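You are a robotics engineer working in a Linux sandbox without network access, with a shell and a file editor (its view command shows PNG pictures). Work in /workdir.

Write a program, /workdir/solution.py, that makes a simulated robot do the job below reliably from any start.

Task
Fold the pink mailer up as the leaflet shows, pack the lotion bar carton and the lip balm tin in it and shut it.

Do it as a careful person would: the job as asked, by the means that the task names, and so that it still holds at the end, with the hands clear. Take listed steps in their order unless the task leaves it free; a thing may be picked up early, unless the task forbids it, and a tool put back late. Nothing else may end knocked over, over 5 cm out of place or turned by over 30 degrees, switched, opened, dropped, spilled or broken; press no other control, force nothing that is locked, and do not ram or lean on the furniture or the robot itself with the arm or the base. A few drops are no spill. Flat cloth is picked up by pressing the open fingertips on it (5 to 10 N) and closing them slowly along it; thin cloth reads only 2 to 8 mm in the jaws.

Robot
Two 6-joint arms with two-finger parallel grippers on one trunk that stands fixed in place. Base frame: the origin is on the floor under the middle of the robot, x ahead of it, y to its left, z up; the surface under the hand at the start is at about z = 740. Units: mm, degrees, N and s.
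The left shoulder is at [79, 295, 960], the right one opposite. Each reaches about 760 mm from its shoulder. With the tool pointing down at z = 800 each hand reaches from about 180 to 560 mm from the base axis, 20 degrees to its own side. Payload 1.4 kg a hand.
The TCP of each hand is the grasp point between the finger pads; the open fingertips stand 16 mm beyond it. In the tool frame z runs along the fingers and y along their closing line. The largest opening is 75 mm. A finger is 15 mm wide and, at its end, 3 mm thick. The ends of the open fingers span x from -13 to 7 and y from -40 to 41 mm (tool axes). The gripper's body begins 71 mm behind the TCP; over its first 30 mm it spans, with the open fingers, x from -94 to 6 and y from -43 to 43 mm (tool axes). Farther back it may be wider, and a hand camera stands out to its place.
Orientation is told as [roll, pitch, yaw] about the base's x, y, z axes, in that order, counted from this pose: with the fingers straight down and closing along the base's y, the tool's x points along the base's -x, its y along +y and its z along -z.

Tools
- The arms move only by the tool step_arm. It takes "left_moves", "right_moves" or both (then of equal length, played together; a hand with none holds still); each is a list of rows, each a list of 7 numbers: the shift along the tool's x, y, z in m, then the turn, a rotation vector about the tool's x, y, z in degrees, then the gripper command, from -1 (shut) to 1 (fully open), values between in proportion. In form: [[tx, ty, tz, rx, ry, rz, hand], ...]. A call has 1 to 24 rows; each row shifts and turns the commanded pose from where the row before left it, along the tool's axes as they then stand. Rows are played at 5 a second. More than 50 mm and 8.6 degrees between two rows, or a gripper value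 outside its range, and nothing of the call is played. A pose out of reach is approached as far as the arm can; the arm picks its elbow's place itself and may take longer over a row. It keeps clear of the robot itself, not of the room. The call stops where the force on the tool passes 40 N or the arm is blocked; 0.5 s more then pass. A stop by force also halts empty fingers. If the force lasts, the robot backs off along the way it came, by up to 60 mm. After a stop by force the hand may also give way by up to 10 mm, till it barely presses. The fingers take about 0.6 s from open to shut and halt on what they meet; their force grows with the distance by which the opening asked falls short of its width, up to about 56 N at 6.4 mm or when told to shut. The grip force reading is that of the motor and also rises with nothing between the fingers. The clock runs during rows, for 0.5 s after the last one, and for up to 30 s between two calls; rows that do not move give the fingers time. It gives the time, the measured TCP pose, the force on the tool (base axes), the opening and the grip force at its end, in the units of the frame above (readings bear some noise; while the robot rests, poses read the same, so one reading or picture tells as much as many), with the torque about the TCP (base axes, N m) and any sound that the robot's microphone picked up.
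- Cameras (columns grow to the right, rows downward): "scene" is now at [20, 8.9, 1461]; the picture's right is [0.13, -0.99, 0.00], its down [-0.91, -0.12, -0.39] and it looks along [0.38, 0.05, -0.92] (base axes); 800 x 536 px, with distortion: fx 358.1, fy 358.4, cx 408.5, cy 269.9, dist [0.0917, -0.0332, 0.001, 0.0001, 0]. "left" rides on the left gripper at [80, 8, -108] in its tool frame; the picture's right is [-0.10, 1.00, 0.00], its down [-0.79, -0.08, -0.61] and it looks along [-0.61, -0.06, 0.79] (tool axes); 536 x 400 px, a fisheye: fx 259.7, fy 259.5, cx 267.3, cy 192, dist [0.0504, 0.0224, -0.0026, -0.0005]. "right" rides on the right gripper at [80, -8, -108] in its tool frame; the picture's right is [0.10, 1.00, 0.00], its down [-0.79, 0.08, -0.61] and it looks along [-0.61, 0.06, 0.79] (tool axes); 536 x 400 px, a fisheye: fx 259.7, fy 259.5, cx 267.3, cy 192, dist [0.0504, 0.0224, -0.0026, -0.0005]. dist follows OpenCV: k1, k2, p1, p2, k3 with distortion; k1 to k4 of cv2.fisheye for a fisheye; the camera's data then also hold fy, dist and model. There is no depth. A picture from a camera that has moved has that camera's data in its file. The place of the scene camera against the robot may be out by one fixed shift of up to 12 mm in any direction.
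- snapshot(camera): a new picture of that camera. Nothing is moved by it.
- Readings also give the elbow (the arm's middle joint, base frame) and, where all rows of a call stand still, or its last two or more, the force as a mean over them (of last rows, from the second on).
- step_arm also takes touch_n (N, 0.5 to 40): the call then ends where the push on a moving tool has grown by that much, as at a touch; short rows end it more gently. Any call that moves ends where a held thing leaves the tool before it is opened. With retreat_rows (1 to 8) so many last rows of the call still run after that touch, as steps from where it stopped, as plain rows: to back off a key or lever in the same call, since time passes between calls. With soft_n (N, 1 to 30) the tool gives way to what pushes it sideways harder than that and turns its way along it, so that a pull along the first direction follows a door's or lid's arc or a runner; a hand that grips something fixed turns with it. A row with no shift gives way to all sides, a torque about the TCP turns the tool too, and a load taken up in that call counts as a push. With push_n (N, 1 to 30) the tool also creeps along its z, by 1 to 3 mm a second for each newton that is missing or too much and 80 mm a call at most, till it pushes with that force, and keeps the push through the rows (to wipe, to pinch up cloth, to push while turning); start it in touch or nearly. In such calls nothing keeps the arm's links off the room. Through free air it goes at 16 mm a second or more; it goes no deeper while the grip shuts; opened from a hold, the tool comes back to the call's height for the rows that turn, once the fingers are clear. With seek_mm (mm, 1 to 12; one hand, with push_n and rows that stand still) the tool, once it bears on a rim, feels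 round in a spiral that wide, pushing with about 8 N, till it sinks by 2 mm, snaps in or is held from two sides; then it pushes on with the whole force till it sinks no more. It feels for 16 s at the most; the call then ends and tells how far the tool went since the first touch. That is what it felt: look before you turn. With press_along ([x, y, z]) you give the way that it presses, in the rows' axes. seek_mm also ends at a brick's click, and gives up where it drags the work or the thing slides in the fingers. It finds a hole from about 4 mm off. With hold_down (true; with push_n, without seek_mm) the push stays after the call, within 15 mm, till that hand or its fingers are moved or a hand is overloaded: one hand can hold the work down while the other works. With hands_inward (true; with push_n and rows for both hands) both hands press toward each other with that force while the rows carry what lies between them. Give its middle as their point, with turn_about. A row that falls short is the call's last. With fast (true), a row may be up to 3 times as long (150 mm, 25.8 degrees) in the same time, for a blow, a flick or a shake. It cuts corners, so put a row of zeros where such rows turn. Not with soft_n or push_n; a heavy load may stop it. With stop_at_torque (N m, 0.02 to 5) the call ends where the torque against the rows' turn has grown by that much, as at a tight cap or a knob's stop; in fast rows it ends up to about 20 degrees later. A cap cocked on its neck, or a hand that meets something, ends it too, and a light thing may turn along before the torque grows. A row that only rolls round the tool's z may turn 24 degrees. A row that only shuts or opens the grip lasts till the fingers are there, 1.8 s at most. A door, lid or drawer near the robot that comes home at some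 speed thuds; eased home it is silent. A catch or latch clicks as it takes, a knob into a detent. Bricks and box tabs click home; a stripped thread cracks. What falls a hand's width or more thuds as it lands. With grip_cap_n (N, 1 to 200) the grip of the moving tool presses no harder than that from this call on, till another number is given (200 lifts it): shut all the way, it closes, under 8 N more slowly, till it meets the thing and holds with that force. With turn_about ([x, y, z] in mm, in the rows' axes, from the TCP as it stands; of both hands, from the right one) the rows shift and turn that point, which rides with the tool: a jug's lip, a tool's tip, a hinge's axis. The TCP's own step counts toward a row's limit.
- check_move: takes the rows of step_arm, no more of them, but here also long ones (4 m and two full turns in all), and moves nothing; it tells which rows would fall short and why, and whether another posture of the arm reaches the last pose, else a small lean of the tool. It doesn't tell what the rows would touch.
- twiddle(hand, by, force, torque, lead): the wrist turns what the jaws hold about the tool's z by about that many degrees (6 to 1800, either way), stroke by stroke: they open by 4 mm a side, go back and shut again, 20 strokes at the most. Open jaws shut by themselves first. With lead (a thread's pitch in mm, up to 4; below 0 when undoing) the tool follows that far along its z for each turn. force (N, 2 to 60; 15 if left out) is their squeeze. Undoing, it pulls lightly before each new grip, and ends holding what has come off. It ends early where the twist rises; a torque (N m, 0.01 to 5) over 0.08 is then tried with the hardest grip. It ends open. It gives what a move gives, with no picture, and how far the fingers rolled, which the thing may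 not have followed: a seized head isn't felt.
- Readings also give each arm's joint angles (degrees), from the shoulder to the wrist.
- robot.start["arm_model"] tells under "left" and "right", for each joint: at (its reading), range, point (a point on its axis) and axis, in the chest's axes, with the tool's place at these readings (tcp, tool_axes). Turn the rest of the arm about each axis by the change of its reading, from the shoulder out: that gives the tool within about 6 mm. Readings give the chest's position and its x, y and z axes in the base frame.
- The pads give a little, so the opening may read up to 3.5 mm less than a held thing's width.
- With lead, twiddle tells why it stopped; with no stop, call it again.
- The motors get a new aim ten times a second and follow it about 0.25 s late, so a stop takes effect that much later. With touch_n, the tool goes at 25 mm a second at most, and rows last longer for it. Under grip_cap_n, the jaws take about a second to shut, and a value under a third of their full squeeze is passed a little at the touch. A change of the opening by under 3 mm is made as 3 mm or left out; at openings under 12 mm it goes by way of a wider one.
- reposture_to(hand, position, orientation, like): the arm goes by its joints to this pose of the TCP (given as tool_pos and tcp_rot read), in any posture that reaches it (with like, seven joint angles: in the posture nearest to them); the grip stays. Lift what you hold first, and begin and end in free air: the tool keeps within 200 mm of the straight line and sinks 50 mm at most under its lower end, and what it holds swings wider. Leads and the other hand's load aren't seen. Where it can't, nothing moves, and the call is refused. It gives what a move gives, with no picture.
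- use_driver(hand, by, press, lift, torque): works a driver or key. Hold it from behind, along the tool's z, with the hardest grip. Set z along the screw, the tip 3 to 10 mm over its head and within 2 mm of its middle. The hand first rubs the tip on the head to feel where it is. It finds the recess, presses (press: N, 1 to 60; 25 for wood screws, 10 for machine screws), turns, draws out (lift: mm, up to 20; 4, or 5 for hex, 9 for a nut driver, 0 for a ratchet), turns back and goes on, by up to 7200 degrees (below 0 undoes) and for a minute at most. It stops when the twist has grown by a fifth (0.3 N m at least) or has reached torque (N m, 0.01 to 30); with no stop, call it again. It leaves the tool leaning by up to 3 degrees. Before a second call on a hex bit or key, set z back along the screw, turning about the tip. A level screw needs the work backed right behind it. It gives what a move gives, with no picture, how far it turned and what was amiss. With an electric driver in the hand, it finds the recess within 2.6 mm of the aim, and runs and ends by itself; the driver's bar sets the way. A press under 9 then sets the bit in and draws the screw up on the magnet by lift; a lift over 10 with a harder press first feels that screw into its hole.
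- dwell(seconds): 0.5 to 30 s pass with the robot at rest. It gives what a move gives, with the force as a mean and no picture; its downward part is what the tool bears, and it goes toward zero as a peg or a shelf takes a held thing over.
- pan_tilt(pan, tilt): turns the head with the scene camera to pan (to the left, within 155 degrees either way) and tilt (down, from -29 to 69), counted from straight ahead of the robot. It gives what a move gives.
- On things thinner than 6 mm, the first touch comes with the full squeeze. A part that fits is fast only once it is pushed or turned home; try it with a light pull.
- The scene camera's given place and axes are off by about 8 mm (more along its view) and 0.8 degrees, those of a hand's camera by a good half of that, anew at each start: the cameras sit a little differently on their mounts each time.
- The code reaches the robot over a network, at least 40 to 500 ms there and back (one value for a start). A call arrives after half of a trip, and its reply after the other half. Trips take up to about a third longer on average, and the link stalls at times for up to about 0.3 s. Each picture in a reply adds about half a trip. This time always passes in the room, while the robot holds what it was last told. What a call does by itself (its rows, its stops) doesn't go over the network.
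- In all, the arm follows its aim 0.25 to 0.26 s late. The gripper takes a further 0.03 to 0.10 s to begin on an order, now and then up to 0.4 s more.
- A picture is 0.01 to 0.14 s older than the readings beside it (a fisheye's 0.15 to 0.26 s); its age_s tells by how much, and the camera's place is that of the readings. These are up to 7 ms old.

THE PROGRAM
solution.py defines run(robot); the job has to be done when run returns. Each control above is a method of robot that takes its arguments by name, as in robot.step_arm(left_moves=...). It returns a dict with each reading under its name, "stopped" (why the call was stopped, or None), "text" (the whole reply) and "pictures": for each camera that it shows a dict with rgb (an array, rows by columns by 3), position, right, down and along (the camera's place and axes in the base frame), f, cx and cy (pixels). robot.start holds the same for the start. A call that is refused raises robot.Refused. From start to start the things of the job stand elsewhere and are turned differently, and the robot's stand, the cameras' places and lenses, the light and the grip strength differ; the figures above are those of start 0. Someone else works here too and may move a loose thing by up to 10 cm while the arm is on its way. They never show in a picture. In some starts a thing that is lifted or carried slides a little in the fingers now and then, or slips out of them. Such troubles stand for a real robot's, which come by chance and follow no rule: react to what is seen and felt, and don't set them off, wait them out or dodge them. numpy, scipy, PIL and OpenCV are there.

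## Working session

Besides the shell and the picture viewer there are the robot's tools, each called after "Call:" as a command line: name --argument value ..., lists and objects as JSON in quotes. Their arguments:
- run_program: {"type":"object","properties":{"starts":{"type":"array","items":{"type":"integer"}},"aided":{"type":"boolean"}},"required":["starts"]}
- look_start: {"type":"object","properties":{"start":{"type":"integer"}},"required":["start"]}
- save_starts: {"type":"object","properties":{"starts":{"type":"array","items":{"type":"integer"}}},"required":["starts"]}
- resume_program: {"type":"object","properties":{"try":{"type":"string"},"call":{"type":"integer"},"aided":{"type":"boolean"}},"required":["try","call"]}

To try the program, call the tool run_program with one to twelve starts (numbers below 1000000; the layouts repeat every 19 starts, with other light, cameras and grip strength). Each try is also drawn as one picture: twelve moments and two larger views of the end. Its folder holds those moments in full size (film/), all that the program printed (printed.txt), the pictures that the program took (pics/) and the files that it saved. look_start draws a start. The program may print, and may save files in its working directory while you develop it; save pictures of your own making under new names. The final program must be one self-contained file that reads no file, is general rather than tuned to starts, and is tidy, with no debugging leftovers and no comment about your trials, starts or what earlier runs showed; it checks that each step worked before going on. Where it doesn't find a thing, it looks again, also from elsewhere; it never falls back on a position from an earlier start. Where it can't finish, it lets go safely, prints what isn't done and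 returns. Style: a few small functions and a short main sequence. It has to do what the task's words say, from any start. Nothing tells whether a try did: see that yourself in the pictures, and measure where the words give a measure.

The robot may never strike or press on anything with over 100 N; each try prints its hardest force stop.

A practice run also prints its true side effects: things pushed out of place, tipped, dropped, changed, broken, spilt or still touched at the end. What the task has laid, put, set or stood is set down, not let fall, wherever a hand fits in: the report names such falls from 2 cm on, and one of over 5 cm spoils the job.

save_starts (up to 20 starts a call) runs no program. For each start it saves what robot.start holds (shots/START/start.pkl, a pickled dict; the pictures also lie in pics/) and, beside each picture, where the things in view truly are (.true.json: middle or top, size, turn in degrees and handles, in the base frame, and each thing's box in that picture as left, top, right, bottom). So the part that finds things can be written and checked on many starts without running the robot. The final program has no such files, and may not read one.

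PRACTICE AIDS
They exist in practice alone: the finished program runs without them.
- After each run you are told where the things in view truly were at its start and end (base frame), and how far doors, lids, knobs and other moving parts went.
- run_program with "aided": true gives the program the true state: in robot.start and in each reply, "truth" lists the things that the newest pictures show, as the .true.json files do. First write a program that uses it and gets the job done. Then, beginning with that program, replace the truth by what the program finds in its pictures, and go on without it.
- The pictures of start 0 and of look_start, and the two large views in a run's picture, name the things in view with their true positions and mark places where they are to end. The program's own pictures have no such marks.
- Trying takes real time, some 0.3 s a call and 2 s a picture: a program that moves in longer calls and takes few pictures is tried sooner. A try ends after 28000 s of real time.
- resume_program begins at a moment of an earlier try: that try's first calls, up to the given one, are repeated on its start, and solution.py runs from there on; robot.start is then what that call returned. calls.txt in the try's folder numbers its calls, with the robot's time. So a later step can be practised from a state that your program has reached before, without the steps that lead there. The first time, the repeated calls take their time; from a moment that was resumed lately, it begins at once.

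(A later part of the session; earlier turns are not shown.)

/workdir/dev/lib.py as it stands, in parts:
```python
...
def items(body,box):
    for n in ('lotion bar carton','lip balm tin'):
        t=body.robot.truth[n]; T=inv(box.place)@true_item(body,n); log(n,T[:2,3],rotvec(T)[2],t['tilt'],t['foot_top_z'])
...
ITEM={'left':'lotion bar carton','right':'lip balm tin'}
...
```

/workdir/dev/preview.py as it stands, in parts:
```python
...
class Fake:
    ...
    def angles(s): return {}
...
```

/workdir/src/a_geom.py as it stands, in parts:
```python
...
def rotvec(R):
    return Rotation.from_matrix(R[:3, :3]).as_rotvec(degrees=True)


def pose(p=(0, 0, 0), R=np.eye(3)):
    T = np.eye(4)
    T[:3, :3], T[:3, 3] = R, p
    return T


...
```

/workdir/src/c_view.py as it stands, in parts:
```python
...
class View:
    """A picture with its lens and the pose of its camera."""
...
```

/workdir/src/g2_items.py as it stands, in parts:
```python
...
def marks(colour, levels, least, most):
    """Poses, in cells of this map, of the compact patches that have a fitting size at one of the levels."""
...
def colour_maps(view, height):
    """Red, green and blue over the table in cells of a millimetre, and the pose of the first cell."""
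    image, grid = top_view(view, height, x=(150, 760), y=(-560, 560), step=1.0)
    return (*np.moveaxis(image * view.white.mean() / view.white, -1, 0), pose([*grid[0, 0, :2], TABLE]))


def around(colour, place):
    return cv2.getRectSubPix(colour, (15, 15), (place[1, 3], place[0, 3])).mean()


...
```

```bash
cd /workdir && cat src/e_fold.py src/f_walls.py src/g_sides.py
```

```text
# ---------------------------------------------------------------- folding

STIFFNESS = np.array([0.09, 0.12, 0.18])  # N that are added for each mm by which a hand trails


def hold(body, side, box, point, R, opening, force, spread=0):
    """Press the mailer's base on the table with both fingertips."""
    def at(z, wider=0, press=0):
        return box.way(side, "base", (*point, z), R, opening + wider, (0, 0, -press))
    body.move(**{side: [at(75), at(10), at(9, spread)]}, speed=30, rest=0)
    body.move(**{side: [at(2, spread), at(2, spread, force)]}, speed=4)


def let_go(body, side, rise=80):
    arm = body[side]
    body.move(**{side: [Way(arm.goal), Way(pose([0, 0, rise]) @ arm.goal)]}, rest=0)


def sweep(body, side, box, panel, table, push=0.0, step=15):
    """Push a panel round its crease with a fingertip. The table's rows give, as for the left hand:
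    the crease's angle, the most force, the fingertip's place on the panel, the hand's axes, the opening."""
    arm = body[side]
    angles = [row[0] for row in table]
    crease = np.r_[PANELS[panel][1], 0]

    def at(angle, push):
        k = min(np.searchsorted(angles, angle, "right"), len(table) - 1)
        a, b = (box.bent({panel: angle}).touch(side, panel, *row[2:]) for row in table[k - 1:k + 1])
        way = a.toward(b, (angle - angles[k - 1]) / (angles[k] - angles[k - 1]))
        most = np.interp(angle, angles, [row[1] for row in table])
        way.force[:3] = box.bent({panel: angle}).frame(panel)[:3, 2] * min(push, most)
        way.box = box.bent({panel: angle})  # DEV
        return way

    angle = angles[0]
    for _ in range(int((angles[-1] - angles[0]) / step) + 8):
        aim = min(angle + step, angles[-1])
        body.move(**{side: at(aim, push)}, speed=6)
        frame = box.bent({panel: aim}).frame(panel)
        lag = frame[:3, 2] @ (arm.goal - arm.where())[:3, 3]
        radius = (np.array(table[-1][2]) * [1, SIDE[side], 0] - crease) @ unit(crease)
        gain = norm(STIFFNESS * frame[:3, 2]) * (1.2 if aim < angles[-1] else 2)
        angle, push = max(angles[0], aim - atan2(lag, radius)), max(0, norm(arm.force) + gain * lag)
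        tell(body, "  sweep %d %d f %.1f" % (aim, angle, norm(arm.force)), frame, side)  # DEV
        if angle > angles[-1] - 4:
            return
    if angle < angles[-1] - 9:
        shot(body, "stuck", ("scene", "left", "right"), box.place)  # DEV
        raise Failed("the %s did not fold" % panel)


def lead(body, side, ways, most=5):
    """Lead a hand through waypoints against the card's spring, pushing harder where it trails."""
    extra = np.zeros(3)
    for way in ways:
        for _ in range(3):
            step = Way(way.tip, way.opening, way.force[:3] + extra)
            step.box = getattr(way, "box", None)  # DEV
            body.move(**{side: step}, speed=5)
            lag = body[side].lag()
            tell(body, "  lead %s" % extra, pose([440, 0, 740]), side)  # DEV
            if norm(lag) < 4:
                break
            extra = np.clip(extra + lag * STIFFNESS, -most, most)
        if norm(lag) > 14:
            raise Failed("the %s hand is held up" % side)


def ahead(tilt, lean):
    """Axes of a left hand that closes along y: leaning ahead, and tilted with the fingertips inward."""
    return rot(x=-tilt) @ hand(0, lean)


def inward(pitch, lean):
    """Axes of a left hand that closes along x: leaning inward, and pitched with the fingertips to the front."""
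    return rot(y=pitch) @ hand(-90, lean)


def lift_lid(body, side, box, press=8):
    """Take the flat lid up by pressing a pad on the wing's far edge, so that the back crease gives."""
    arm, out = body[side], rot(z=21)

    def at(gap, z, back=0, press=0, lift=0):
        point = np.array([200, 95, z]) + gap * out[:, 0]
        force = rot(y=-back) @ out @ [-press, 0, lift]
        return box.bent({"back": back}).touch(side, "lid", point, out @ inward(6 - back / 3, lean), 50, force)
    for lean in (25, 30, 35, 40):
        if arm.ease(at(12, 45).tip) > 15:
            break
    body.move(**{side: [at(12, 45), at(9, 8)]})
    body.settle(side)
    body.move(**{side: [at(9, 0), at(9, 0, lift=-4)]}, speed=3)
    z = -arm.lag()[2]
    body.move(**{side: [at(9, z, lift=-3), at(0, z, 0, 2, -3), at(0, z, 0, press, -2)]}, speed=3)
    tell(body, "in %d" % lean, box.place, side)  # DEV
    body.move(**{side: [at(0, z, back, press, 1.5) for back in (5, 10, 15, 20)]}, speed=8, rest=0)
    tell(body, "up20", box.place, side)  # DEV
    body.move(**{side: [at(0, z, back, 0.8 * press, 1) for back in (30, 40, 48)]}, speed=10)
    tell(body, "up42", box.place, side)  # DEV
    body.move(**{side: [at(0, z, 32, 3), at(0, z, 22), at(12, z, 22), at(12, 30, 22)]}, speed=15, rest=0)
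    tell(body, "off", box.place, side)  # DEV
    box.angles["back"] = 12


def lid_way(box, back, lid=0, place=None, force=(0, 0, 0)):
    """The waypoint of the hand that grips the lid."""
    way = Way(box.bent({"back": back, "lid": lid}, place).frame("lid") @ box.grip, 0, force)
    way.box = box.bent({"back": back, "lid": lid}, place)  # DEV
    return way


def take_lid(body, side, box):
    """Get a finger under the side of the raised tuck flap, stand the lid up and grip it."""
    def at(back, point, R, push=0):
        return box.bent({"back": back}).touch(side, "lid", point, R, 55, rot(y=-back) @ [0, 0, push])
    for lean in (10, 20, 30, 35):
        if body[side].ease(at(15, (236, 92, 20), ahead(35, lean)).tip) > 15:
            break
    body.move(**{side: [at(15, (236, 92, 20), ahead(35, lean)), at(0, (236, 88, 5), ahead(48, lean))]})
    body.settle(side, within=2)
    body.move(**{side: at(0, (238, 58, 5), ahead(52, lean))}, speed=10, rest=0)
    tell(body, "under %d" % lean, box.place, side)  # DEV
    path = [at(back, (x, y, z), rot(y=-back) @ ahead(tilt, turn), 1.5) for back, x, y, z, tilt, turn in (
        (18, 237, 55, -12, 58, lean - 10), (35, 232, 52, -12, 68, lean - 28), (50, 222, 50, -10, 76, -22),
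        (66, 202, 50, -7, 83, -32), (82, 180, 52, -4, 88, -38))]
    body.move(**{side: path}, speed=14, rest=0)
    tell(body, "raised", box.place, side)  # DEV
    box.grip = mirrored(side, pose([182, 50, 0], ahead(90, -38)))
    body.move(**{side: lid_way(box, 78, 8)}, speed=6, rest=3)
    x, y, z = (inv(box.frame("base")) @ body[side].where())[:3, 3]
    box.grip[:2, 3] = 51.6 + np.hypot(x - 51.6, z), y
    tell(body, "gripped", box.place, side)  # DEV


def carry(body, side, box, place, back, lid):
    """Slide the mailer over the table by its lid."""
    stops = [between(box.place, place, t) for t in (0, 0.33, 0.67, 1)]
    body.move(**{side: [lid_way(box, back, lid, stop) for stop in stops]}, speed=12)
    box.place = place
    tell(body, "carried", box.place, side)  # DEV


def pin_front(body, side, box):
    hold(body, side, box, (-72, 40), inward(-22, 28), 0, 22)


def unpin(body, side):
    let_go(body, side, 35)
    body.move(**{side: Way(pose([0, 170 * SIDE[side], 40]) @ body[side].goal)}, speed=35, rest=0)


def break_front(body, side, box):
    """While the other hand pins the front wall, lift the base by the lid, so that the front crease gives."""
    def at(angle, lift):
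        crease = pose([-51.6, 0, 1.5])
        place = box.place @ crease @ pose(R=rot(y=-angle)) @ inv(crease)
        return lid_way(box, 90 - angle / 5, -17 - angle / 8, place, (0, 0, lift))
    pin_front(body, OTHER[side], box)
    body.move(**{side: [at(angle, 2) for angle in (13, 25, 35, 50, 64)]}, speed=10)
    tell(body, "F65", box.place, side)  # DEV
    body.move(**{side: [at(angle, 0) for angle in (50, 35, 25)]}, speed=15, rest=0)
    unpin(body, OTHER[side])
    body.move(**{side: [at(13, 0), lid_way(box, 95, -13)]}, speed=12)
    box.angles["front"] = 27
    tell(body, "down", box.place, side)  # DEV


def stand_back(body, side, box, goal=155):
    """Bend the back wall far over by the gripped lid, so that it stays upright; the other hand pins the mailer."""
    def at(back, lid, force, torque):
        wall, way = box.bent({"back": back}).frame("back"), lid_way(box, back, lid)
        force = box.place[:3, :3] @ [force[0], 0, force[1]]
        lever = apply(wall, [112.7, box.grip[1, 3], 0]) - way.tip[:3, 3]
        way.force = np.r_[force, np.cross(lever, force) + torque * wall[:3, 1]]
        return way

    def thumb(back, push, above=0):
        way = box.bent({"back": back, "lid": 128 - back}).touch(other, "back", (105, 62, -3), inward(8, 34), 0, (-push / 4, 0, -push))
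        way.tip[2, 3] += above
        return way
    other = OTHER[side]
    pin_front(body, OTHER[side], box)
    body.move(**{side: [at(90, -3, (-4, 0), 100), at(105, -14, (-6.5, -2), 200), at(120, -30, (-6, -4), 200),
                        at(132, -42, (-5, -6), 200)]}, speed=6)
    tell(body, "B132", box.place, side)  # DEV
    body.move(**{side: at(134, -30, (0, -6), 0)})
    unpin(body, OTHER[side])
    tell(body, "alone", box.place, side)  # DEV
    body.move(**{side: at(145, -15, (0, -12), -120)}, speed=6)
    tell(body, "B145", box.place, side)  # DEV
    body.move(**{other: [thumb(145, 0, 70), thumb(145, 0, 12)]})
    body.move(**{other: thumb(145, 3)}, speed=4)
    for push in (8, 11, 13, 15, 17, 19, 21):
        back = min(goal, 145 + 0.7 * push)
        body.move(**{side: at(back, 128 - back, (0, -6), 0), other: thumb(back, push)}, speed=4, rest=2)
        x, _, z = (inv(box.frame("base")) @ body[other].where())[:3, 3]
        tell(body, "back %d f %.1f" % (atan2(z, x - 51.6) + 7, push), box.place, side, other)  # DEV
        if atan2(z, x - 51.6) + 7 > goal - 1.5:
            break
    body.move(**{side: at(146, -20, (0, -6), 0), other: [thumb(150, 0), thumb(145, 0, 70)]}, rest=0)
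    body.move(**{other: box.way(other, "base", (-20, 230, 110), inward(0, 30))}, speed=35, rest=0)
    tell(body, "B146", box.place, side)  # DEV
    body.move(**{side: [at(135, -20, (0, -3), 0)] + [lid_way(box, *row) for row in ((120, -18), (105, -18), (95, -13))]}, speed=8)
    box.angles.update(back=86, lid=-15)
    tell(body, "B87", box.place, side)  # DEV


def release_lid(body, side):
    goal = body[side].goal
    body.move(**{side: [Way(goal, 40), Way(pose([0, 100 * SIDE[side], 10]) @ goal)]}, speed=15, rest=0)


FRONT_SWEEP = [(angle, 7 if angle < 140 else 14, (x, -55, -3), inward(pitch, 38), 0)
               for angle, x, pitch in ((18, -108, -30), (45, -100, -30), (100, -96, -25), (135, -96, -25), (147, -96, -25))]


def stand_front(body, side, box):
    """Bend the front wall far over, so that it stays upright."""
    hold(body, OTHER[side], box, (0, 160), inward(0, 32), 60, 23)
    R = FRONT_SWEEP[0][3]
    body.move(**{side: box.way(side, "base", (-125, -55, 60), R, 0)}, rest=0)
    body.move(**{side: box.way(side, "base", (-118, -55, 12), R, 0)}, speed=9)
    body.settle(side, within=2)
    tell(body, "before F", box.place, side)  # DEV
    sweep(body, side, box, "front", FRONT_SWEEP)
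    tell(body, "F146", box.place, side)  # DEV
    back = [box.bent({"front": a}).touch(side, "front", *FRONT_SWEEP[-1][2:]) for a in (120, 95, 70)]
    body.move(**{side: back + [Way(pose([-10, 0, 70]) @ back[-1].tip)]}, rest=0)
    box.angles["front"] = 85
    tell(body, "F free", box.place, side)  # DEV


def front_way(side, box, front=87, up=28, opening=0, press=0, place=None):
    """The waypoint of a hand that holds the front wall from above."""
    R = rot(y=-90) @ inward(0, 26)
    return box.bent({"front": front}, place).way(side, "front", (-51.6 - up, 58, 0), R, opening, (0, 0, -press))


def take_front(body, side, box):
    front = box.angles["front"]
    body.move(**{side: front_way(side, box, front, 95, 40)})
    body.move(**{side: front_way(side, box, front, 28, 40)}, speed=15)
    body.settle(side, within=1)
    body.move(**{side: front_way(side, box, front)}, rest=3)
    body.move(**{side: [front_way(side, box, front, press=14), front_way(side, box, press=14)]}, speed=4)
    box.angles["front"] = 87
    tell(body, "F held", box.place, side)  # DEV


def release_front(body, side, box):
    path = [front_way(side, box), front_way(side, box, 85, 28, 30), front_way(side, box, 85, 100, 30)]
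    body.move(**{side: path + [stand_by(side, box)]}, speed=15, rest=0)


def stand_by(side, box):
    """Where a hand waits, with its camera on the mailer."""
    return box.way(side, "base", (-15, 205, 195), inward(-10, 46), 75)


# For each ear, along its way: its angle, the fingertips' distance from its crease, the hand's pitch, lean and roll.
EAR_WAYS = {"back": [(-25, 37, -30, 58, 18), (0, 35, -22, 56, 16), (40, 33, -10, 50, 8), (100, 33, 0, 45, 0),
                     (135, 31, -12, 45, 0), (173, 31, -22, 45, 0)],
            "front": [(-10, 32, -25, 45, 0), (20, 33, -22, 45, 0), (50, 35, -15, 45, 0), (100, 34, 0, 45, 0),
                      (135, 31, 6, 45, 0), (176, 31, 14, 45, 0)]}


def fold_ear(body, side, box, wall):
    """Turn an ear far into the box, so that it stays in line with the side."""
    ear, (x, gap) = "%s %s ear" % (side, wall), {"back": (76, 54), "front": (-76, 32)}[wall]
    rows = [(angle, 6.5, (x, 85 + radius, -3), inward(pitch, lean) @ rot(z=roll), 0)
            for angle, radius, pitch, lean, roll in EAR_WAYS[wall]]
    path = [box.touch(side, wall, point, *rows[0][3:])
            for point in ((1.5 * x, 175, -0.8 * gap), (x, 152, -gap), (x, 122, -gap), (x, 121, -0.55 * gap))]
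    for way in path:
        way.tip[2, 3] = max(way.tip[2, 3], TABLE + 29)
    body.move(**{side: path[:2]})
    body.settle(side, within=2)
    tell(body, wall + " ear start", box.place, side)  # DEV
    body.move(**{side: path[2:]}, speed=8, rest=0)
    tell(body, wall + " ear in", box.place, side)  # DEV
    sweep(body, side, box.bent({wall: 76}), ear, rows, push=1.5, step=22)
    tell(body, wall + " ear", box.place, side)  # DEV
    back = [box.bent({wall: 76, ear: row[0]}).touch(side, ear, *row[2:]) for row in rows[-2:1:-1]]
    body.move(**{side: back + [box.way(side, "base", (0, 125, 30), inward(-10, 45))]}, speed=8, rest=0)
    box.angles[ear] = 88


def fold_ears(body, side, box):
    """Fold both ears of one side; the other hand's fingers hold the base and spread the long walls."""
    hold(body, OTHER[side], box, (7, 47), inward(-6, 26), 44, 20, spread=22)
    watch(body, box, side + "earhold", side)
    for wall in EAR_WAYS:
        fold_ear(body, side, box, wall)
    body.move(**{side: stand_by(side, box)}, rest=0)
    let_go(body, OTHER[side], 90)
    body.move(**{OTHER[side]: stand_by(OTHER[side], box)})
    tell(body, "ears done", box.place, side)  # DEV


def raise_lid(body, side, box):
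    """Nudge the lid forward from behind, so that it and the back wall come to rest upright."""
    def at(back, lid, y=50):
        return box.bent({"back": back, "lid": lid}).touch(side, "lid", (232, y, -12), hand(-68, 65), 0)
    back, lid = box.angles["back"] - 9, box.angles["lid"]
    body.move(**{side: [at(back + 10, lid, 170), at(back, lid, 115), at(back, lid)]}, rest=0)
    tell(body, "behind lid", box.place, side)  # DEV
    body.move(**{side: [at(back + 15, lid), at(85, -10), at(92, -2)]}, speed=15)
    tell(body, "lid pushed", box.place, side)  # DEV
    body.move(**{side: [at(78, -10), at(78, -10, 150)]}, speed=12, rest=0)
    box.angles.update(back=85, lid=-4)


def roll_wall(body, side, box):
    """Raise a side wall and roll its inner half over the ears."""
    other = OTHER[side]

    def at(angles, r, z, tilt, opening, push=0):
        bent = box.bent({side + " " + name: angle for name, angle in zip(("outer", "top", "inner"), angles)})
        way = bent.touch(side, side + " inner", (-4, 156.2 + r, z), ahead(tilt, 20), opening)
        way.force[:3] = push * bent.frame(side + " inner")[:3, 2]
        return way
    edge = pose([0, (215 if box.angles[other + " outer"] < 45 else 105) * SIDE[other], 0])
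    lifted = box.place @ edge @ pose(R=rot(x=7 * SIDE[side])) @ inv(edge)
    body.move(**{other: [front_way(other, box), front_way(other, box, place=lifted)]}, speed=4)
    tell(body, "lifted", box.place, other)  # DEV
    body.move(**{side: [at((0, 0, 0), 78, 85, 40, 0), at((0, 0, 0), 78, 30, 52, 0), at((0, 0, 0), 44, 20, 55, 0)]}, rest=0)
    tell(body, "under", box.place, side)  # DEV
    body.move(**{other: [front_way(other, box), front_way(other, box, press=14)]}, speed=8)
    tell(body, "lowered", box.place, side, other)  # DEV
    for stage in ROLL:
        body.move(**{side: [at(angles, r, -2, tilt, -opening, push) for angles, r, tilt, opening, push in stage]}, speed=5, rest=2)
        tell(body, "roll %s" % (stage[-1],), box.place, side)  # DEV
    box.angles.update({side + " outer": 88, side + " top": 80, side + " inner": 50})


# Angles of the three creases, the inner finger's distance from the last one, the hand's tilt and opening, the push.
ROLL = [[((15, 5, 3), 45, 55, 0, 1), ((30, 5, 3), 44, 52, 0, 1), ((50, 8, 3), 42, 45, 0, 1)],
        [((70, 12, 3), 40, 40, 15, 0.3), ((90, 15, 5), 40, 35, 45, 1), ((90, 35, 10), 35, 33, 55, 1.5), ((90, 55, 10), 25, 33, 55, 1)],
        [((90, 70, 8), 20, 32, 36, 1.5), ((90, 90, 8), 17, 27, 28, 3), ((90, 90, 15), 17, 24, 27, 5)],
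        [((90, 90, 25), 17, 21, 26, 6), ((90, 90, 45), 20, 14, 25, 5)],
        [((90, 90, 60), 27, 4, 25, 3)]]


def lock_wall(body, side, box):
    """Pinch the rolled wall lightly and press it down with the palm till its tab clicks into the base."""
    def at(x, z, lean, opening, press=0):
        return box.way(side, "base", (x, 85, z), hand(0, lean), opening, (0, 0, -press))
    body.move(**{side: [at(4, 36, 28, 30), at(24, 21, 47, 30)]}, speed=6)
    tell(body, "low", box.place, side)  # DEV
    body.cap_grip(side, 30)
    body.sounds = ""
    for opening, x, z in ((24, 24, 19), (17, 22, 24), (13, 20, 28)):
        body.move(**{side: at(x, z, 47, opening)}, speed=2, rest=2)
        tell(body, "pinch %d" % opening, box.place, side)  # DEV
    for press, opening in ((7, 8.5), (10, 7), (12, 5), (13, 3), (13, 3)):
        body.move(**{side: at(25, 11, 47, 13.5, press)}, speed=3, rest=2)
        tell(body, "press %d" % press, box.place, side)  # DEV
        if body.sounds:
            break
        body.move(**{side: at(25, 11, 47, opening, press)}, rest=4)
        tell(body, "squeeze %d" % opening, box.place, side)  # DEV
    body.cap_grip(side, 200)
    body.move(**{side: [at(25, 14, 47, 18), at(25, 20, 45, 40), at(0, 85, 30, 40)]}, speed=15, rest=0)
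    box.angles.update({side + " outer": 90, side + " top": 86, side + " inner": 94})
    tell(body, "locked", box.place, side)  # DEV
    if not body.sounds and body.robot.n:
        raise Failed("the %s wall did not lock" % side)
```

```bash
cd /workdir && cat src/i_lid.py dev/lib.py; cat /tmp/v3.py; cat dev/vdata.py
```

```text
# ---------------------------------------------------------------- the lid

def at_lid(side, box, y, front, opening, press=0):
    """The waypoint of a hand that comes at the upright lid from the side, by the place of its front finger."""
    R = rot(x=max(0, y - 70) / 5) @ ahead(90, -16)
    return box.way(side, "lid", (155, y, front - opening / 2), R, opening, (0, 0, -press))


def grip_lid(body, side, box, place):
    """Hold the upright lid across its flat wing, slide the box to a place and press it on the table."""
    body.move(**{side: [at_lid(side, box, y, 20, 40) for y in (165, 110, 55)]}, speed=20)
    body.settle(side, within=1)
    box.angles["lid"] = -8
    body.move(**{side: at_lid(side, box, 55, 0, 0)}, rest=3)
    box.place = place
    body.move(**{side: at_lid(side, box, 55, 0, 0)}, speed=8)
    body.move(**{side: at_lid(side, box, 55, 0, 0, 10)})
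    tell(body, "lid held", box.frame("lid"), side)  # DEV


def leave_lid(body, side, box):
    path = [at_lid(side, box, *row) for row in ((55, 0, 0), (56, 30, 36), (75, 42, 50), (130, 42, 50))]
    body.move(**{side: path + [stand_by(side, box)]}, speed=15, rest=0)


TUCK_SWEEP = [(angle, 6, (x, 15, -3), inward(pitch, lean), 0)
              for angle, x, pitch, lean in ((0, 256, -15, 62), (45, 254, -15, 55), (90, 252, -20, 45), (130, 252, -30, 40))]


def fold_tuck(body, side, box):
    R = TUCK_SWEEP[0][3]
    body.move(**{side: [box.touch(side, "tuck", point, R, 0) for point in ((256, 130, -25), (256, 80, -25), (256, 15, -25))]}, rest=0)
    tell(body, "behind tuck", box.frame("lid"), side)  # DEV
    sweep(body, side, box, "tuck", TUCK_SWEEP)
    tell(body, "tuck in", box.frame("lid"), side)  # DEV
    back = [box.bent({"tuck": a}).touch(side, "tuck", (252, y, -3), inward(-20, 45), 0) for a, y in ((100, 15), (70, 15), (40, 15), (40, 150))]
    body.move(**{side: back}, speed=15, rest=0)
    box.angles["tuck"] = 72


def fold_wing(body, side, box):
    """Push a wing round with the front finger, get the other one behind the lid, and squeeze."""
    def at(angle, radius, opening):
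        bent = box.bent({side + " wing": min(angle + 9, 178)})
        return at_lid(side, bent, 77 + radius * cos(angle), radius * sin(angle), opening)
    body.move(**{side: [at(-8, 90, 6), at(-16, 42, 6)]}, speed=20, rest=0)
    tell(body, "behind wing", box.frame("lid"), side)  # DEV
    for angle, radius, opening in ((0, 40, 6), (25, 39, 22), (50, 39, 40), (75, 39, 48), (100, 39, 48), (120, 39, 42), (135, 39, 33)):
        body.move(**{side: at(angle, radius, opening)}, speed=6)
        tell(body, "wing %d" % angle, box.frame("lid"), side)  # DEV
    body.move(**{side: [at(160, 26, 11), at(180, 22, 0)]}, speed=4, rest=3)
    box.angles[side + " wing"] = 178
    body.move(**{side: at_lid(side, box, 55, 0, 0, 10)})
    tell(body, "squeezed", box.frame("lid"), side)  # DEV


def hold_side(body, side, box):
    """Hold the box down with both fingertips on top of a side wall."""
    def at(y, z, press=0):
        return box.way(side, "base", (-12, y, z), inward(0, 56), 60, (0, -press / 7, -press))
    body.move(**{side: at(120, 80)}, rest=0)
    y = 85
    for _ in range(4):
        body.move(**{side: at(y, 73)})
        body.settle(side)
        body.move(**{side: [at(y, 68), at(y, 68, 14)]}, speed=3)
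        tell(body, "side held", box.place, side)  # DEV
        _, out, up = mirrored(side, inv(box.frame("base")) @ body[side].where())[:3, 3]
        if abs(out - 85.5) < 2 and up > 62:
            return
        body.move(**{side: at(y, 68)}, rest=0)
        y += np.clip(0.7 * (85.5 - out), -3, 3)
    raise Failed("the box could not be held by its side")


def crease_lid(body, side, box):
    """Push the lid down once, so that its crease gives."""
    def at(lid, gap=0, y=-20, push=0):
        bent = box.bent({"lid": lid})
        way = bent.touch(side, "lid", (196, y, -4 - gap), inward(0, 45), 0)
        way.force[:3] = push * bent.frame("lid")[:3, 2]
        return way
    lid = box.angles["lid"]
    body.move(**{side: [at(lid, 22, y) for y in (130, 60, -20)]}, speed=20, rest=0)
    tell(body, "behind", box.place, side)  # DEV
    lead(body, side, [at(lid, push=push) for lid, push in ((lid, 0.5), (5, 1.5), (25, 2.5), (45, 3), (62, 3), (74, 3))])
    tell(body, "creased", box.place, side, OTHER[side])  # DEV
    body.move(**{side: [at(60), at(40), at(25, 15), at(25, 15, 130)]}, speed=15, rest=0)
    box.angles["lid"] = 35


def shut_lid(body, side, box):
    """Pinch the tuck flap toward the lid, lower it in behind the front wall, and press the lid home."""
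    def on_lid(lid, pitch, opening, push):
        bent = box.bent({"lid": lid})
        way = bent.touch(side, "lid", (181, -20, -5), inward(pitch, 42), opening)
        way.force[:3] = push * bent.frame("lid")[:3, 2]
        return way

    def astride(lid, tuck, push=0, above=0):
        bent = box.bent({"lid": lid, "tuck": tuck})
        top, flap = (inv(box.frame("base")) @ bent.frame(panel) for panel in ("lid", "tuck"))
        rear, front = apply(top, [181, -20, -2]), apply(flap, [241, -20, -2])
        x, _, z = rear - front
        return bent.way(side, "base", (rear + front) / 2 + [0, 0, 3 + above], inward(-atan2(z, x), 42), np.hypot(x, z),
                        push * top[:3, 2] - max(0, tuck - 76) / 13 * top[:3, 0])
    lid, tuck = box.angles["lid"], box.angles["tuck"]
    body.move(**{side: [astride(lid, tuck, above=above) for above in (50, 10)]}, speed=20)
    body.settle(side, within=1.5)
    tell(body, "astride", box.place, side)  # DEV
    lead(body, side, [astride(*row) for row in ((lid, tuck), (43, 92), (45, 116), (57, 116, 1), (68, 116, 2))])
    tell(body, "tucked", box.place, side, OTHER[side])  # DEV
    box.angles["tuck"] = 104
    body.move(**{side: on_lid(66, -31, 47, 2)}, speed=5, rest=3)
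    tell(body, "opened", box.place, side)  # DEV
    lead(body, side, [on_lid(*row) for row in ((72, -10, 56, 2.5), (84, 0, 60, 4))])
    body.move(**{side: on_lid(91, 0, 60, 8)}, speed=4, rest=3)
    tell(body, "down", box.place, side, OTHER[side])  # DEV
    box.angles.update(lid=90, tuck=90)
"""dev loader: all of src plus helpers"""
import glob,pickle,sys,os,time
for _f in sorted(glob.glob('/workdir/src/*.py')): exec(compile(open(_f).read(),_f,'exec'))
np.set_printoptions(precision=1,suppress=True,linewidth=170)
_out=[None]
def log(*a):
    a=[round(float(x),2) if isinstance(x,(float,np.floating)) else x for x in a]
    print(*a,file=_out[0] or sys.stdout,flush=True)
SHORT={'front wall':'F','back wall':'B','lid':'lid','tuck flap':'tuck'}
for _s in SIDE:
    for _a,_b in (('front ear','fe'),('back ear','be'),('outer wall','o'),('wall top','t'),('inner wall','i'),('lid wing','w')): SHORT[_s+' '+_a]=_s[0].upper()+_b
class Spy:
    """records calls, truth and pictures"""
    def __init__(s,robot,n=0):
        s.r=robot; s.start=robot.start; s.Refused=robot.Refused; s.n=n; s.truth={}; s.seen=set(); s.note(robot.start); s.k=0
    def note(s,r):
        if 'truth' in r:
            s.seen=set()
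            for t in r['truth']:
                n=t['name'].replace('pink mailer ',''); n=SHORT.get(n,n); s.truth[n]=t; s.seen.add(n)
    def __getattr__(s,name):
        def call(**k):
            s.n+=1; r=getattr(s.r,name)(**k); s.note(r)
            for l in r['text'].splitlines():
                if any(w in l for w in ('sound','click','thud','heard','short','reach')): log('  TEXT',l)
            return r
        return call
    def angles(s): return {n:round(s.truth[n]['now'],1) for n in SHORT.values() if n in s.seen}
def begin(robot,state=None):
    _out[0]=open('out.txt','w')
    if state is None:
        spy=Spy(robot); body=Body(spy); return body,None
    n,d,extra=pickle.load(open(glob.glob('/workdir/runs/'+state.replace('/','*/')+'.pkl')[0],'rb'))
    body=Body.__new__(Body); body.__dict__.update(d); body.robot=Spy(robot,n)
    for a in body.arms.values(): a.force=np.r_[a.force,np.zeros(6)][:6]
    return body,extra
def mark(body,name,extra=None):
    d={k:v for k,v in body.__dict__.items() if k!='robot'}
    pickle.dump((body.robot.n,d,extra),open(name+'.pkl','wb')); log('MARK',name,'call',body.robot.n,'t',body.reply['time'])
def shot(body,tag,cams=('scene',),box=None):
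    A={}
    for c in cams:
        v=body.look(c); body.robot.k+=1; A.update(body.robot.angles())
        pickle.dump((v.data,v.camera,box,{n:body.robot.truth[n] for n in body.robot.seen},{s:(body[s].where(),body[s].width,body[s].q) for s in SIDE}),open('v%03d_%s_%s.pkl'%(body.robot.k,tag,c),'wb'))
    m=body.robot.truth.get('pink mailer',{})
    log(tag,' '.join('%s=%g'%x for x in A.items() if abs(x[1])>.25),m.get('centre'),m.get('yaw'),m.get('tilt'))
def tell(body,tag,box,*sides):
    o=[]
    for s in sides:
        a=body[s]; w=(inv(box)@a.where())[:3,3]; o+=[s[0],w,'err',w-(inv(box)@a.goal)[:3,3],'w',a.width]
    m=body.robot.truth.get('pink mailer',{})
    log(tag,*o,' '.join('%s=%g'%x for x in body.robot.angles().items() if abs(x[1])>.25),*[int(x) for x in m.get('centre',[])],m.get('yaw'),m.get('tilt'))
def low(p,R,w):
    """tip pose with the lower finger's end at p"""
    y=R[:,1]*-np.sign(R[2,1]); return pose(np.array(p,float)-y*(w/2+1.5),R)
def track_flat(body,side,blank):
    view=body.look(side)
    for reach in (25,12,6,3):
        points, pixels, across = outline_edges(view, blank, reach)
        local = apply(inv(blank), points)
        fit = least_squares(lambda x: edge_misses(view, (apply(blank @ slide(x), local), pixels, across), None), np.zeros(3), loss="cauchy", f_scale=reach / 4)
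        blank = blank @ slide(fit.x)
    return blank
def true_box(body):
    m=body.robot.truth['pink mailer']; return pose([*m['centre'][:2],740],rot(z=m['yaw']+90))
def est_force(a,M):
    """force that the tip puts on things, mailer frame"""
    q=a.q; here=apply(forward(a.side,q),TIP)
    L=np.array([apply(forward(a.side,q+d),TIP)-here for d in np.eye(6)*.1])/np.radians(100)
    fr=a.drag*a.usual_friction(q)
    t=(inverse(a.side,a.sent)-q+a.droop-fr*a.way)*a.STIFFNESS; w=1/(fr*a.STIFFNESS)
    return M[:3,:3].T@np.linalg.lstsq(L*w[:,None],t*w,rcond=None)[0]
LONG={'F':'front','B':'back','lid':'lid','tuck':'tuck'}
for _s in SIDE:
    for _a,_b in (('front ear','fe'),('back ear','be'),('outer','o'),('top','t'),('inner','i'),('wing','w')): LONG[_s[0].upper()+_b]=_s+' '+_a
def layouts():
    import json
    o=[]
    for k in range(19):
        T={t['name']:t for t in json.load(open(glob.glob(f'/workdir/shots/{k}/pics/*scene*.true.json')[0]))['things']}
        m=T['pink mailer']; o.append((pose([*m['centre'][:2],740],rot(z=m['yaw']+90)),T))
    return o
def truth_place(T):
    """base pose in the true frame from truth pivots"""
    m=T['pink mailer']; P=[((0,0,1.5),m['centre'])]
    for n,p in (('F',(-51.6,0)),('B',(51.6,0)),('Lo',(0,88.4)),('Ro',(0,-88.4))):
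        if n in T: P.append(((*p,1.5),T[n]['pivot']))
    a,b=map(np.array,zip(*P)); yaw=m['yaw']+90
    f=least_squares(lambda x:np.r_[(apply(pose([x[0],x[1],740],rot(z=x[2])),a)-b)[:,:2].ravel(),x[2]-yaw],[*m['centre'][:2],yaw]).x
    return pose([f[0],f[1],740],rot(z=f[2]))
def true_mailer(body):
    r=body.robot; T={n:r.truth[n] for n in r.seen}
    return Mailer(body.to_mine@truth_place(T if 'pink mailer' in T else r.truth)).bent({LONG[n]:t['now'] for n,t in r.truth.items() if n in LONG})
def link(body,M,start):
    import json
    T={SHORT.get(t['name'].replace('pink mailer ',''),t['name']):t for t in json.load(open(glob.glob(f'/workdir/shots/{start}/pics/*scene*.true.json')[0]))['things']}
    body.to_mine=M@inv(truth_place(T))
def fresh(robot):
    body,_=begin(robot)
    for side in SIDE: body.reposture(side,parked(side))
    M=locate_blank(body); body.to_mine=M@inv(truth_place(body.robot.truth))
    shot(body,'flat',('scene',),M)
    for side in SIDE:
        shots=survey(body,side); pickle.dump((body[side],[(v.data,q,w) for v,q,w in shots],M),open('survey_%s.pkl'%side,'wb'))
        calibrate(body[side],shots,M)
    mark(body,'cal',M); return body,M
def quiet(f):
    def run(robot):
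        try: f(robot)
        except Exception:
            import traceback; log(" | ".join(l.strip() for l in traceback.format_exc().splitlines()[-7:] if "~" not in l and "^^" not in l).replace("/workdir/src/","")[-330:].replace(" | lib","\nlib"))
        robot.pan_tilt(pan=150,tilt=-29)
    return run
def again(robot,name):
    """resume: finds the newest mark of that name that matches robot.start"""
    for f in sorted(glob.glob('/workdir/runs/*/%s.pkl'%name))[::-1]:
        r=pickle.load(open(f,'rb'))[1]['reply']
        if abs(r['time']-robot.start['time'])<1.5 and norm(np.r_[r['left_tool_pos'],r['right_tool_pos']]-np.r_[robot.start['left_tool_pos'],robot.start['right_tool_pos']])<12:
            return begin(robot,'/'.join(f[:-4].split('/')[-2:]))
    raise RuntimeError('no mark')
def see(body,box,tag,S,*cams):
    shot(body,tag,('scene',)+cams,box.place); t=true_mailer(body); box.place=t.place
    for k in ['front','back','lid']+[k for k in PANELS if 'ear' in k or 'wing' in k or k=='tuck']:
        if k in [LONG.get(n) for n in body.robot.truth]: box.angles[k]=t.angles[k]
    mark(body,tag,(box,S))
def true_item(body,name):
    t=body.robot.truth[name]; return body.to_mine@pose([*t['centre'][:2],740],rot(z=t['yaw']))
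def items(body,box):
    for n in ('lotion bar carton','lip balm tin'):
        t=body.robot.truth[n]; T=inv(box.place)@true_item(body,n); log(n,T[:2,3],rotvec(T)[2],t['tilt'],t['foot_top_z'])
def watch(body,box,tag,*cams): see(body,box,tag,None,*cams)
ITEM={'left':'lotion bar carton','right':'lip balm tin'}
def find_item(body,side):
    shot(body,'item'+side,('scene',)); T=true_item(body,ITEM[side]); log(ITEM[side],T[:2,3],ITEM[side] in body.robot.seen)
    return T if side=='left' else pose(T[:3,3])
import sys; sys.path.insert(0,'/workdir/dev')
from vdata import *
from collections import defaultdict
R=defaultdict(list); miss=defaultdict(list)
for d in sorted(glob.glob('runs/'+sys.argv[1])):
    if not os.path.exists(d+'/cal.pkl'): continue
    to=pickle.load(open(d+'/cal.pkl','rb'))[1]['to_mine']; TT={}
    for f in sorted(glob.glob(d+'/v*.pkl')):
        _,tag,cam=os.path.basename(f)[:-4].split('_')
        if not re.search('flat|room|hover|packed',tag) or (tag=='hover')==(cam=='scene'): continue
        data,c,_,T,*_=pickle.load(open(f,'rb')); v=View(data,c); TT.update(T)
        for s in SIDE:
            if ITEM[s] not in TT or cam==OTHER[s] or (tag=='leftpacked' and s=='right'): continue
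            t=TT[ITEM[s]]; true=to@pose([*t['centre'][:2],740],rot(z=t['yaw'])); got=ITEMS[s][1](v)
            if got is None: miss[s,tag].append(d[-11:]); continue
            R[s,tag].append([*(got-true)[:2,3],(rotvec(inv(true)@got)[2]+90)%180-90 if s=='left' else 0])
print({k:v for k,v in miss.items() if k not in R})
for k,v in R.items(): v=np.array(v); print(k,len(v),v.mean(0),v.std(0),abs(v).max(0),miss[k])
import sys; sys.path.insert(0,'/workdir/dev')
from lib import *
import lib
def watches(pat,tags=''):
    """(run, tag, views, true box, seen)"""
    for d in sorted(glob.glob('/workdir/runs/'+pat)):
        if not os.path.exists(d+'/cal.pkl'): continue
        to=pickle.load(open(d+'/cal.pkl','rb'))[1]['to_mine']; groups=[]
        for f in sorted(glob.glob(d+'/v*.pkl')):
            _,tag,cam=os.path.basename(f)[:-4].split('_')
            if not groups or groups[-1][0]!=tag or cam=='scene': groups.append((tag,[]))
            groups[-1][1].append(f)
        for tag,fs in groups:
            if not re.fullmatch(tags or '.*',tag) or not os.path.exists(f'{d}/{tag}.pkl'): continue
            V=[];T={}
            for f in fs:
                data,cam,_,t,*_=pickle.load(open(f,'rb')); V.append(View(data,cam)); T.update(t)
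            box=pickle.load(open(f'{d}/{tag}.pkl','rb'))[2][0]
            A={LONG[n]:t['now'] for n,t in T.items() if n in LONG}
            yield d[-11:],tag,V,box.bent(A,to@truth_place(T) if 'pink mailer' in T else None),set(A)
def overlay(view,box,size=(400,300),found=True):
    D=Drawing(view,box); c=(D.pixels.max(0)+D.pixels.min(0))/2; s=min(size[0]/(np.ptp(D.pixels[:,0])+24),size[1]/(np.ptp(D.pixels[:,1])+24))
    A=np.array([[s,0,size[0]/2-s*c[0]],[0,s,size[1]/2-s*c[1]]]); im=cv2.warpAffine(np.ascontiguousarray(view.data['rgb']),A,size,flags=cv2.INTER_CUBIC)
    for P,col in ((D.pixels[D.outline],(0,0,255)),(D.pixels[D.inner],(255,255,0)))+(((D.edges(3)[2],(0,255,0)),) if found else ()):
        for p in P: cv2.circle(im,tuple(np.int32((A@[*p,1])*16)),12,col,-1,cv2.LINE_AA,4)
    return im
def save(o,cols=3):
    while len(o)%cols: o.append(o[0]*0)
    cv2.imwrite('/tmp/a.png',np.vstack([np.hstack(o[i:i+cols]) for i in range(0,len(o),cols)])[...,::-1])
SH={v:k for k,v in LONG.items()}
def diff(b,t,names):
    D=inv(t.place)@b.place
    return '%5.1f %5.1f %5.1f '%(*D[:2,3],rotvec(D)[2])+' '.join('%s%d%+.0f'%(SH[n],t.angles[n],b.angles[n]-t.angles[n]) for n in names)
```

```bash
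cd /workdir && cat > /tmp/v4.py <<'E'
import sys; sys.path.insert(0,'/workdir/dev')
from vdata import *
for d in sorted(glob.glob('runs/'+sys.argv[1])):
    if not os.path.exists(d+'/cal.pkl'): continue
    to=pickle.load(open(d+'/cal.pkl','rb'))[1]['to_mine']; TT={}; o=[]
    for f in sorted(glob.glob(d+'/v*.pkl')):
        _,tag,cam=os.path.basename(f)[:-4].split('_')
        if not re.search('flat|hover|leftpacked',tag) or (tag=='hover')==(cam=='scene') or cam=='right': continue
        data,c,_,T,*_=pickle.load(open(f,'rb')); v=View(data,c); TT.update(T)
        if ITEM['left'] not in TT: continue
        t=TT[ITEM['left']]; true=to@pose([*t['centre'][:2],740],rot(z=t['yaw']))
        r,g,b,origin=colour_maps(v,TABLE+19); cream=(g-b)/(g+25)
        for stripe in marks((g - r) / (g + 25), (0.03, 0.045, 0.07, 0.1, 0.14, 0.2), (6, 48), (19, 86)):
            s=np.sign((inv(origin@stripe)@true)[1,3])
            a,bb=(stripe@pose([0,y*s,0]) for y in (24,-24))
            o.append('%s %.0f c%.3f %.3f g%.0f %.0f'%(tag[:4],norm((origin@stripe-true)[:3,3]),around(cream,a),around(cream,bb),around(g,a),around(g,bb))); break
        else: o.append(tag+' none')
    print(d[-11:],' | '.join(o))
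E
python3 /tmp/v4.py '07[5-9]*'
```

```text
075_start19 flat 20 c0.010 -0.006 g254 245
075_start20 flat 19 c0.054 -0.004 g199 161
075_start22 flat 20 c0.066 -0.001 g209 191 | left 18 c0.090 -0.037 g138 68
075_start24 flat 17 c0.045 -0.003 g231 221
075_start27 flat 19 c0.066 -0.004 g211 201
075_start29 flat 19 c0.070 0.003 g211 172
075_start31 flat 20 c0.046 -0.002 g215 180
075_start34 flat 21 c0.069 -0.002 g217 199
076_start19 flat 20 c0.010 -0.006 g254 245
076_start20 flat 19 c0.055 -0.004 g200 161
076_start21 flat 18 c0.067 -0.003 g208 184
076_start23 flat 16 c0.056 -0.004 g237 208
076_start24 flat 18 c0.044 -0.004 g230 221
076_start25 flat 20 c0.021 -0.002 g242 215
076_start26 flat 19 c0.077 -0.001 g184 172
076_start27 flat 19 c0.069 -0.004 g211 201
076_start28 flat 20 c0.083 -0.003 g212 197
076_start31 flat 20 c0.045 -0.001 g216 179
076_start33 flat 20 c0.049 -0.001 g209 164
076_start34 flat 21 c0.069 -0.002 g217 198
077_start19 flat 20 c0.010 -0.006 g254 245
077_start20 flat 19 c0.057 -0.003 g201 161
077_start23 flat 16 c0.056 -0.004 g237 208
077_start26 flat 19 c0.077 -0.001 g184 172
077_start27 flat 19 c0.066 -0.004 g211 201
077_start34 flat 21 c0.074 -0.002 g219 197 | left 18 c0.092 -0.040 g202 110
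078_start19 flat 20 c0.010 -0.007 g254 245
078_start23 flat 16 c0.056 -0.004 g237 208
078_start26 flat 19 c0.078 -0.002 g182 172
078_start27 flat 19 c0.069 -0.004 g211 201 | left 19 c0.086 -0.037 g148 28
078_start28 flat 20 c0.083 -0.003 g212 197 | left 23 c0.096 -0.030 g140 69
078_start34 flat 21 c0.074 -0.002 g219 197
079_start19 flat 20 c0.010 -0.006 g254 245 | hove 19 c0.052 -0.010 g227 214 | hove 21 c0.086 -0.005 g166 188 | left 20 c0.044 -0.022 g237 73
079_start23 flat 16 c0.056 -0.004 g237 208
079_start26 flat 19 c0.077 -0.001 g184 172 | hove 22 c0.091 -0.003 g141 176
079_start34 flat 21 c0.074 -0.002 g222 198 | hove 20 c0.097 -0.003 g135 192
079_start35 flat 20 c0.071 -0.006 g217 194 | hove 20 c0.084 -0.011 g190 187 | left 22 c0.087 -0.023 g164 31
079_start36 flat 18 c0.005 -0.006 g235 222 | hove 19 c0.052 -0.003 g202 220 | hove 21 c0.082 -0.002 g185 204 | left 20 c0.090 -0.021 g191 42
```

```bash
cd /workdir && cat /tmp/v2.py; cat /tmp/sub.py; cat > /tmp/v5.py <<'E'
import sys; sys.path.insert(0,'/workdir/dev')
from vdata import *
from collections import defaultdict
R=defaultdict(list); A=defaultdict(list)
for d in sorted(glob.glob('runs/07[789]*')):
    for f in sorted(glob.glob(d+'/v*_scene.pkl')):
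        tag=os.path.basename(f).split('_')[1]
        if not os.path.exists(f'{d}/{tag}.pkl'): continue
        _,_,p,T,*_=pickle.load(open(f,'rb')); b=pickle.load(open(f'{d}/{tag}.pkl','rb'))[2][0]
        D=inv(p)@b.place; R[tag].append([*D[:2,3],rotvec(D)[2]]); A[tag].append([b.angles[k] for k in ('front','back','lid','tuck')])
for k,v in R.items(): v=np.array(v); print('%-12s'%k,len(v),v.mean(0),v.std(0),abs(v).max(0),np.min(A[k],0).astype(int),np.max(A[k],0).astype(int))
E
python3 /tmp/v5.py
```

```text
import sys; sys.path.insert(0,'/workdir/dev')
from vdata import *
rng=np.random.default_rng(int(sys.argv[3]) if len(sys.argv)>3 else 0)
def E(s): return [s+' back ear',s+' front ear']
def W(s): return [s+' outer',s+' top',s+' inner']
C={'room':{},'held':{},'lifted':{'back':0},'carried':{'back':70,'lid':10},'broken':{'front':0,'back':70},'front':{'front':25,'back':70},'leftearhold':{},
 'leftears':dict(zip(E('left'),(-25,0))),'rightears':dict(zip(E('right'),(-25,0))),'leftheld':{'back':88},'leftwall':dict(zip(W('left'),(52,52,64))),'rightwall':dict(zip(W('right'),(52,52,64))),
 'rightpacked':{},'wings':{'lid':-15,'tuck':0,'left wing':0,'right wing':0},'creased':{'lid':10,'tuck':70},'shut':{'lid':50,'tuck':55}}
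o=[]
for run,tag,V,t,seen in watches(sys.argv[1],sys.argv[2] or '|'.join(C)):
    t.locked=set()
    for s in SIDE:
        if t.angles[s+' outer']>80 and tag!=s+'wall': t.locked|={'front','back',*E(s),*W(s)}
    c=dict(C[tag])
    if tag=='front': c.update({'left back ear':90,'left front ear':90})
    big=rng.random()<.4; off=rng.normal(size=3)*([45,45,8] if big else [6,6,3])
    t0=time.time(); b=fit_mailer(V,t.bent(c,t.place@slide(off)),list(c))
    print(run[-2:],tag,'BIG' if big else '',b and diff(b,t,[n for n in PANELS if (n in seen or n in c) and (abs(b.angles[n]-t.angles[n])>3)]),b and 'q%.2f'%b.fit,'%.0fs'%(time.time()-t0),flush=True)
def sub(f,a,b):
    f='/workdir/src/'+f if '/' not in f else f
    s=open(f).read(); assert a in s,(f,a); open(f,'w').write(s.replace(a,b))
def cut(f,a,z,b):
    """replace from a up to (not including) z"""
    f='/workdir/src/'+f if '/' not in f else f
    s=open(f).read(); i=s.index(a); j=s.index(z,i+1) if z else len(s); open(f,'w').write(s[:i]+b+s[j:])
room         18 [-0. -0. -0.] [0. 0. 0.] [0.  0.1 0.1] [0 0 0 0] [0 0 0 0]
held         18 [ 0.1  0.  -0. ] [0.1 0.1 0.1] [0.4 0.3 0.3] [0 0 0 0] [0 0 0 0]
lifted       18 [-0.2  0.   0. ] [0.5 0.2 0.2] [1.9 0.7 0.8] [ 0 10  0  0] [ 0 11  0  0]
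taken        18 [-0.2  0.  -0. ] [0.3 0.3 0.5] [1.  0.5 0.9] [ 0 74  7 -1] [ 0 77 10  0]
carried      18 [-2.3  0.4  0.1] [4.4 2.  0.5] [11.6  4.7  1. ] [ 0 70  8 -1] [ 2 74 11  0]
back         18 [ 4.2 -0.2  0. ] [1.3 1.1 0.3] [6.5 2.2 0.5] [  0  96 -16   0] [  0  98 -14   0]
broken       18 [-1.1 -0.  -0.1] [3.5 1.6 0.6] [9.5 3.7 1.1] [ 22  91 -17  -1] [ 24  99 -11   0]
front        17 [ 1.  -0.  -0.1] [0.6 0.2 0.4] [2.  0.3 0.8] [ 81  86 -17  -1] [ 86  89 -11   0]
leftearhold  17 [-0.   0.1 -0. ] [0.3 0.3 0.2] [0.8 1.  0.3] [ 79  83 -17  -1] [ 85  89 -11   0]
leftears     13 [-0.4  0.1  0.1] [0.9 0.4 0.7] [3.3 0.8 2.1] [ 65  72 -17  -1] [ 69  85 -11   0]
rightearhold 13 [ 0.1 -0.1  0. ] [0.3 0.2 0.1] [0.8 0.6 0.2] [ 65  72 -17  -1] [ 69  85 -11   0]
rightears    13 [-0.2  0.1  0. ] [0.3 0.2 0.2] [0.7 0.4 0.4] [ 65  64 -17  -1] [ 69  74 -11   0]
leftheld     13 [ 0.1 -0.1 -0. ] [1.3 0.6 0.2] [3.  1.7 0.4] [ 86  65 -17  -1] [ 87  75 -11   0]
lidup        13 [ 1.  -0.8 -0.7] [0.8 0.5 0.5] [2.2 1.8 1.7] [ 86  87 -15   0] [87 90 -9  0]
leftrolled   13 [ 0.2 -1.6 -0.2] [1.  1.7 0.2] [2.  4.7 0.5] [ 86  79 -15   0] [ 87  88 -10   0]
leftwall     9 [ 0.3 -0.3 -0.2] [0.9 0.7 0.3] [2.4 1.  1. ] [ 87  88 -15   0] [ 88  89 -10   0]
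rightheld    9 [-0.5  0.9  0.1] [0.7 0.4 0.2] [1.5 1.4 0.5] [ 88  88 -15   0] [ 88  89 -10   0]
rightrolled  9 [-0.8  1.7  0.5] [1.1 1.1 0.3] [2.7 2.7 0.9] [ 87  88 -15   0] [ 88  89 -10   0]
rightwall    6 [-1.2  2.3 -0.8] [1.2 0.5 0.2] [2.2 3.  1.1] [ 88  89 -16   0] [ 89  89 -10   0]
leftpacked   6 [ 1.2 -0.1 -0.2] [1.7 0.5 0.2] [5.  1.1 0.4] [ 89  89 -16   0] [ 89  89 -11   0]
rightpacked  6 [1.1 0.  0.4] [0.9 0.4 0.4] [2.3 0.7 1. ] [ 89  89 -17   0] [ 89  89 -14   0]
lidheld      6 [ 1.6 -0.6  0.3] [2.9 1.5 0.3] [7.  3.6 0.8] [ 89  90 -10   0] [89 91 -8  0]
wing         6 [-2.8 -0.2 -0.8] [0.9 0.7 0.3] [4.4 1.5 1.1] [ 89  90 -13  68] [ 89  91 -10  71]
wings        6 [0.1 0.9 0.6] [1.1 1.5 0.9] [2.  3.1 2.1] [ 89  90 -17  67] [ 89  91 -12  71]
creased      6 [-4.3  1.  -2.8] [9.5 2.5 6.2] [25.5  6.5 16.6] [89 90 15 65] [89 91 43 71]
shut         6 [-1.6 -7.5  0.7] [ 3.9 14.9  1.3] [10.4 40.8  3.4] [89 90 28 68] [89 91 91 88]
```

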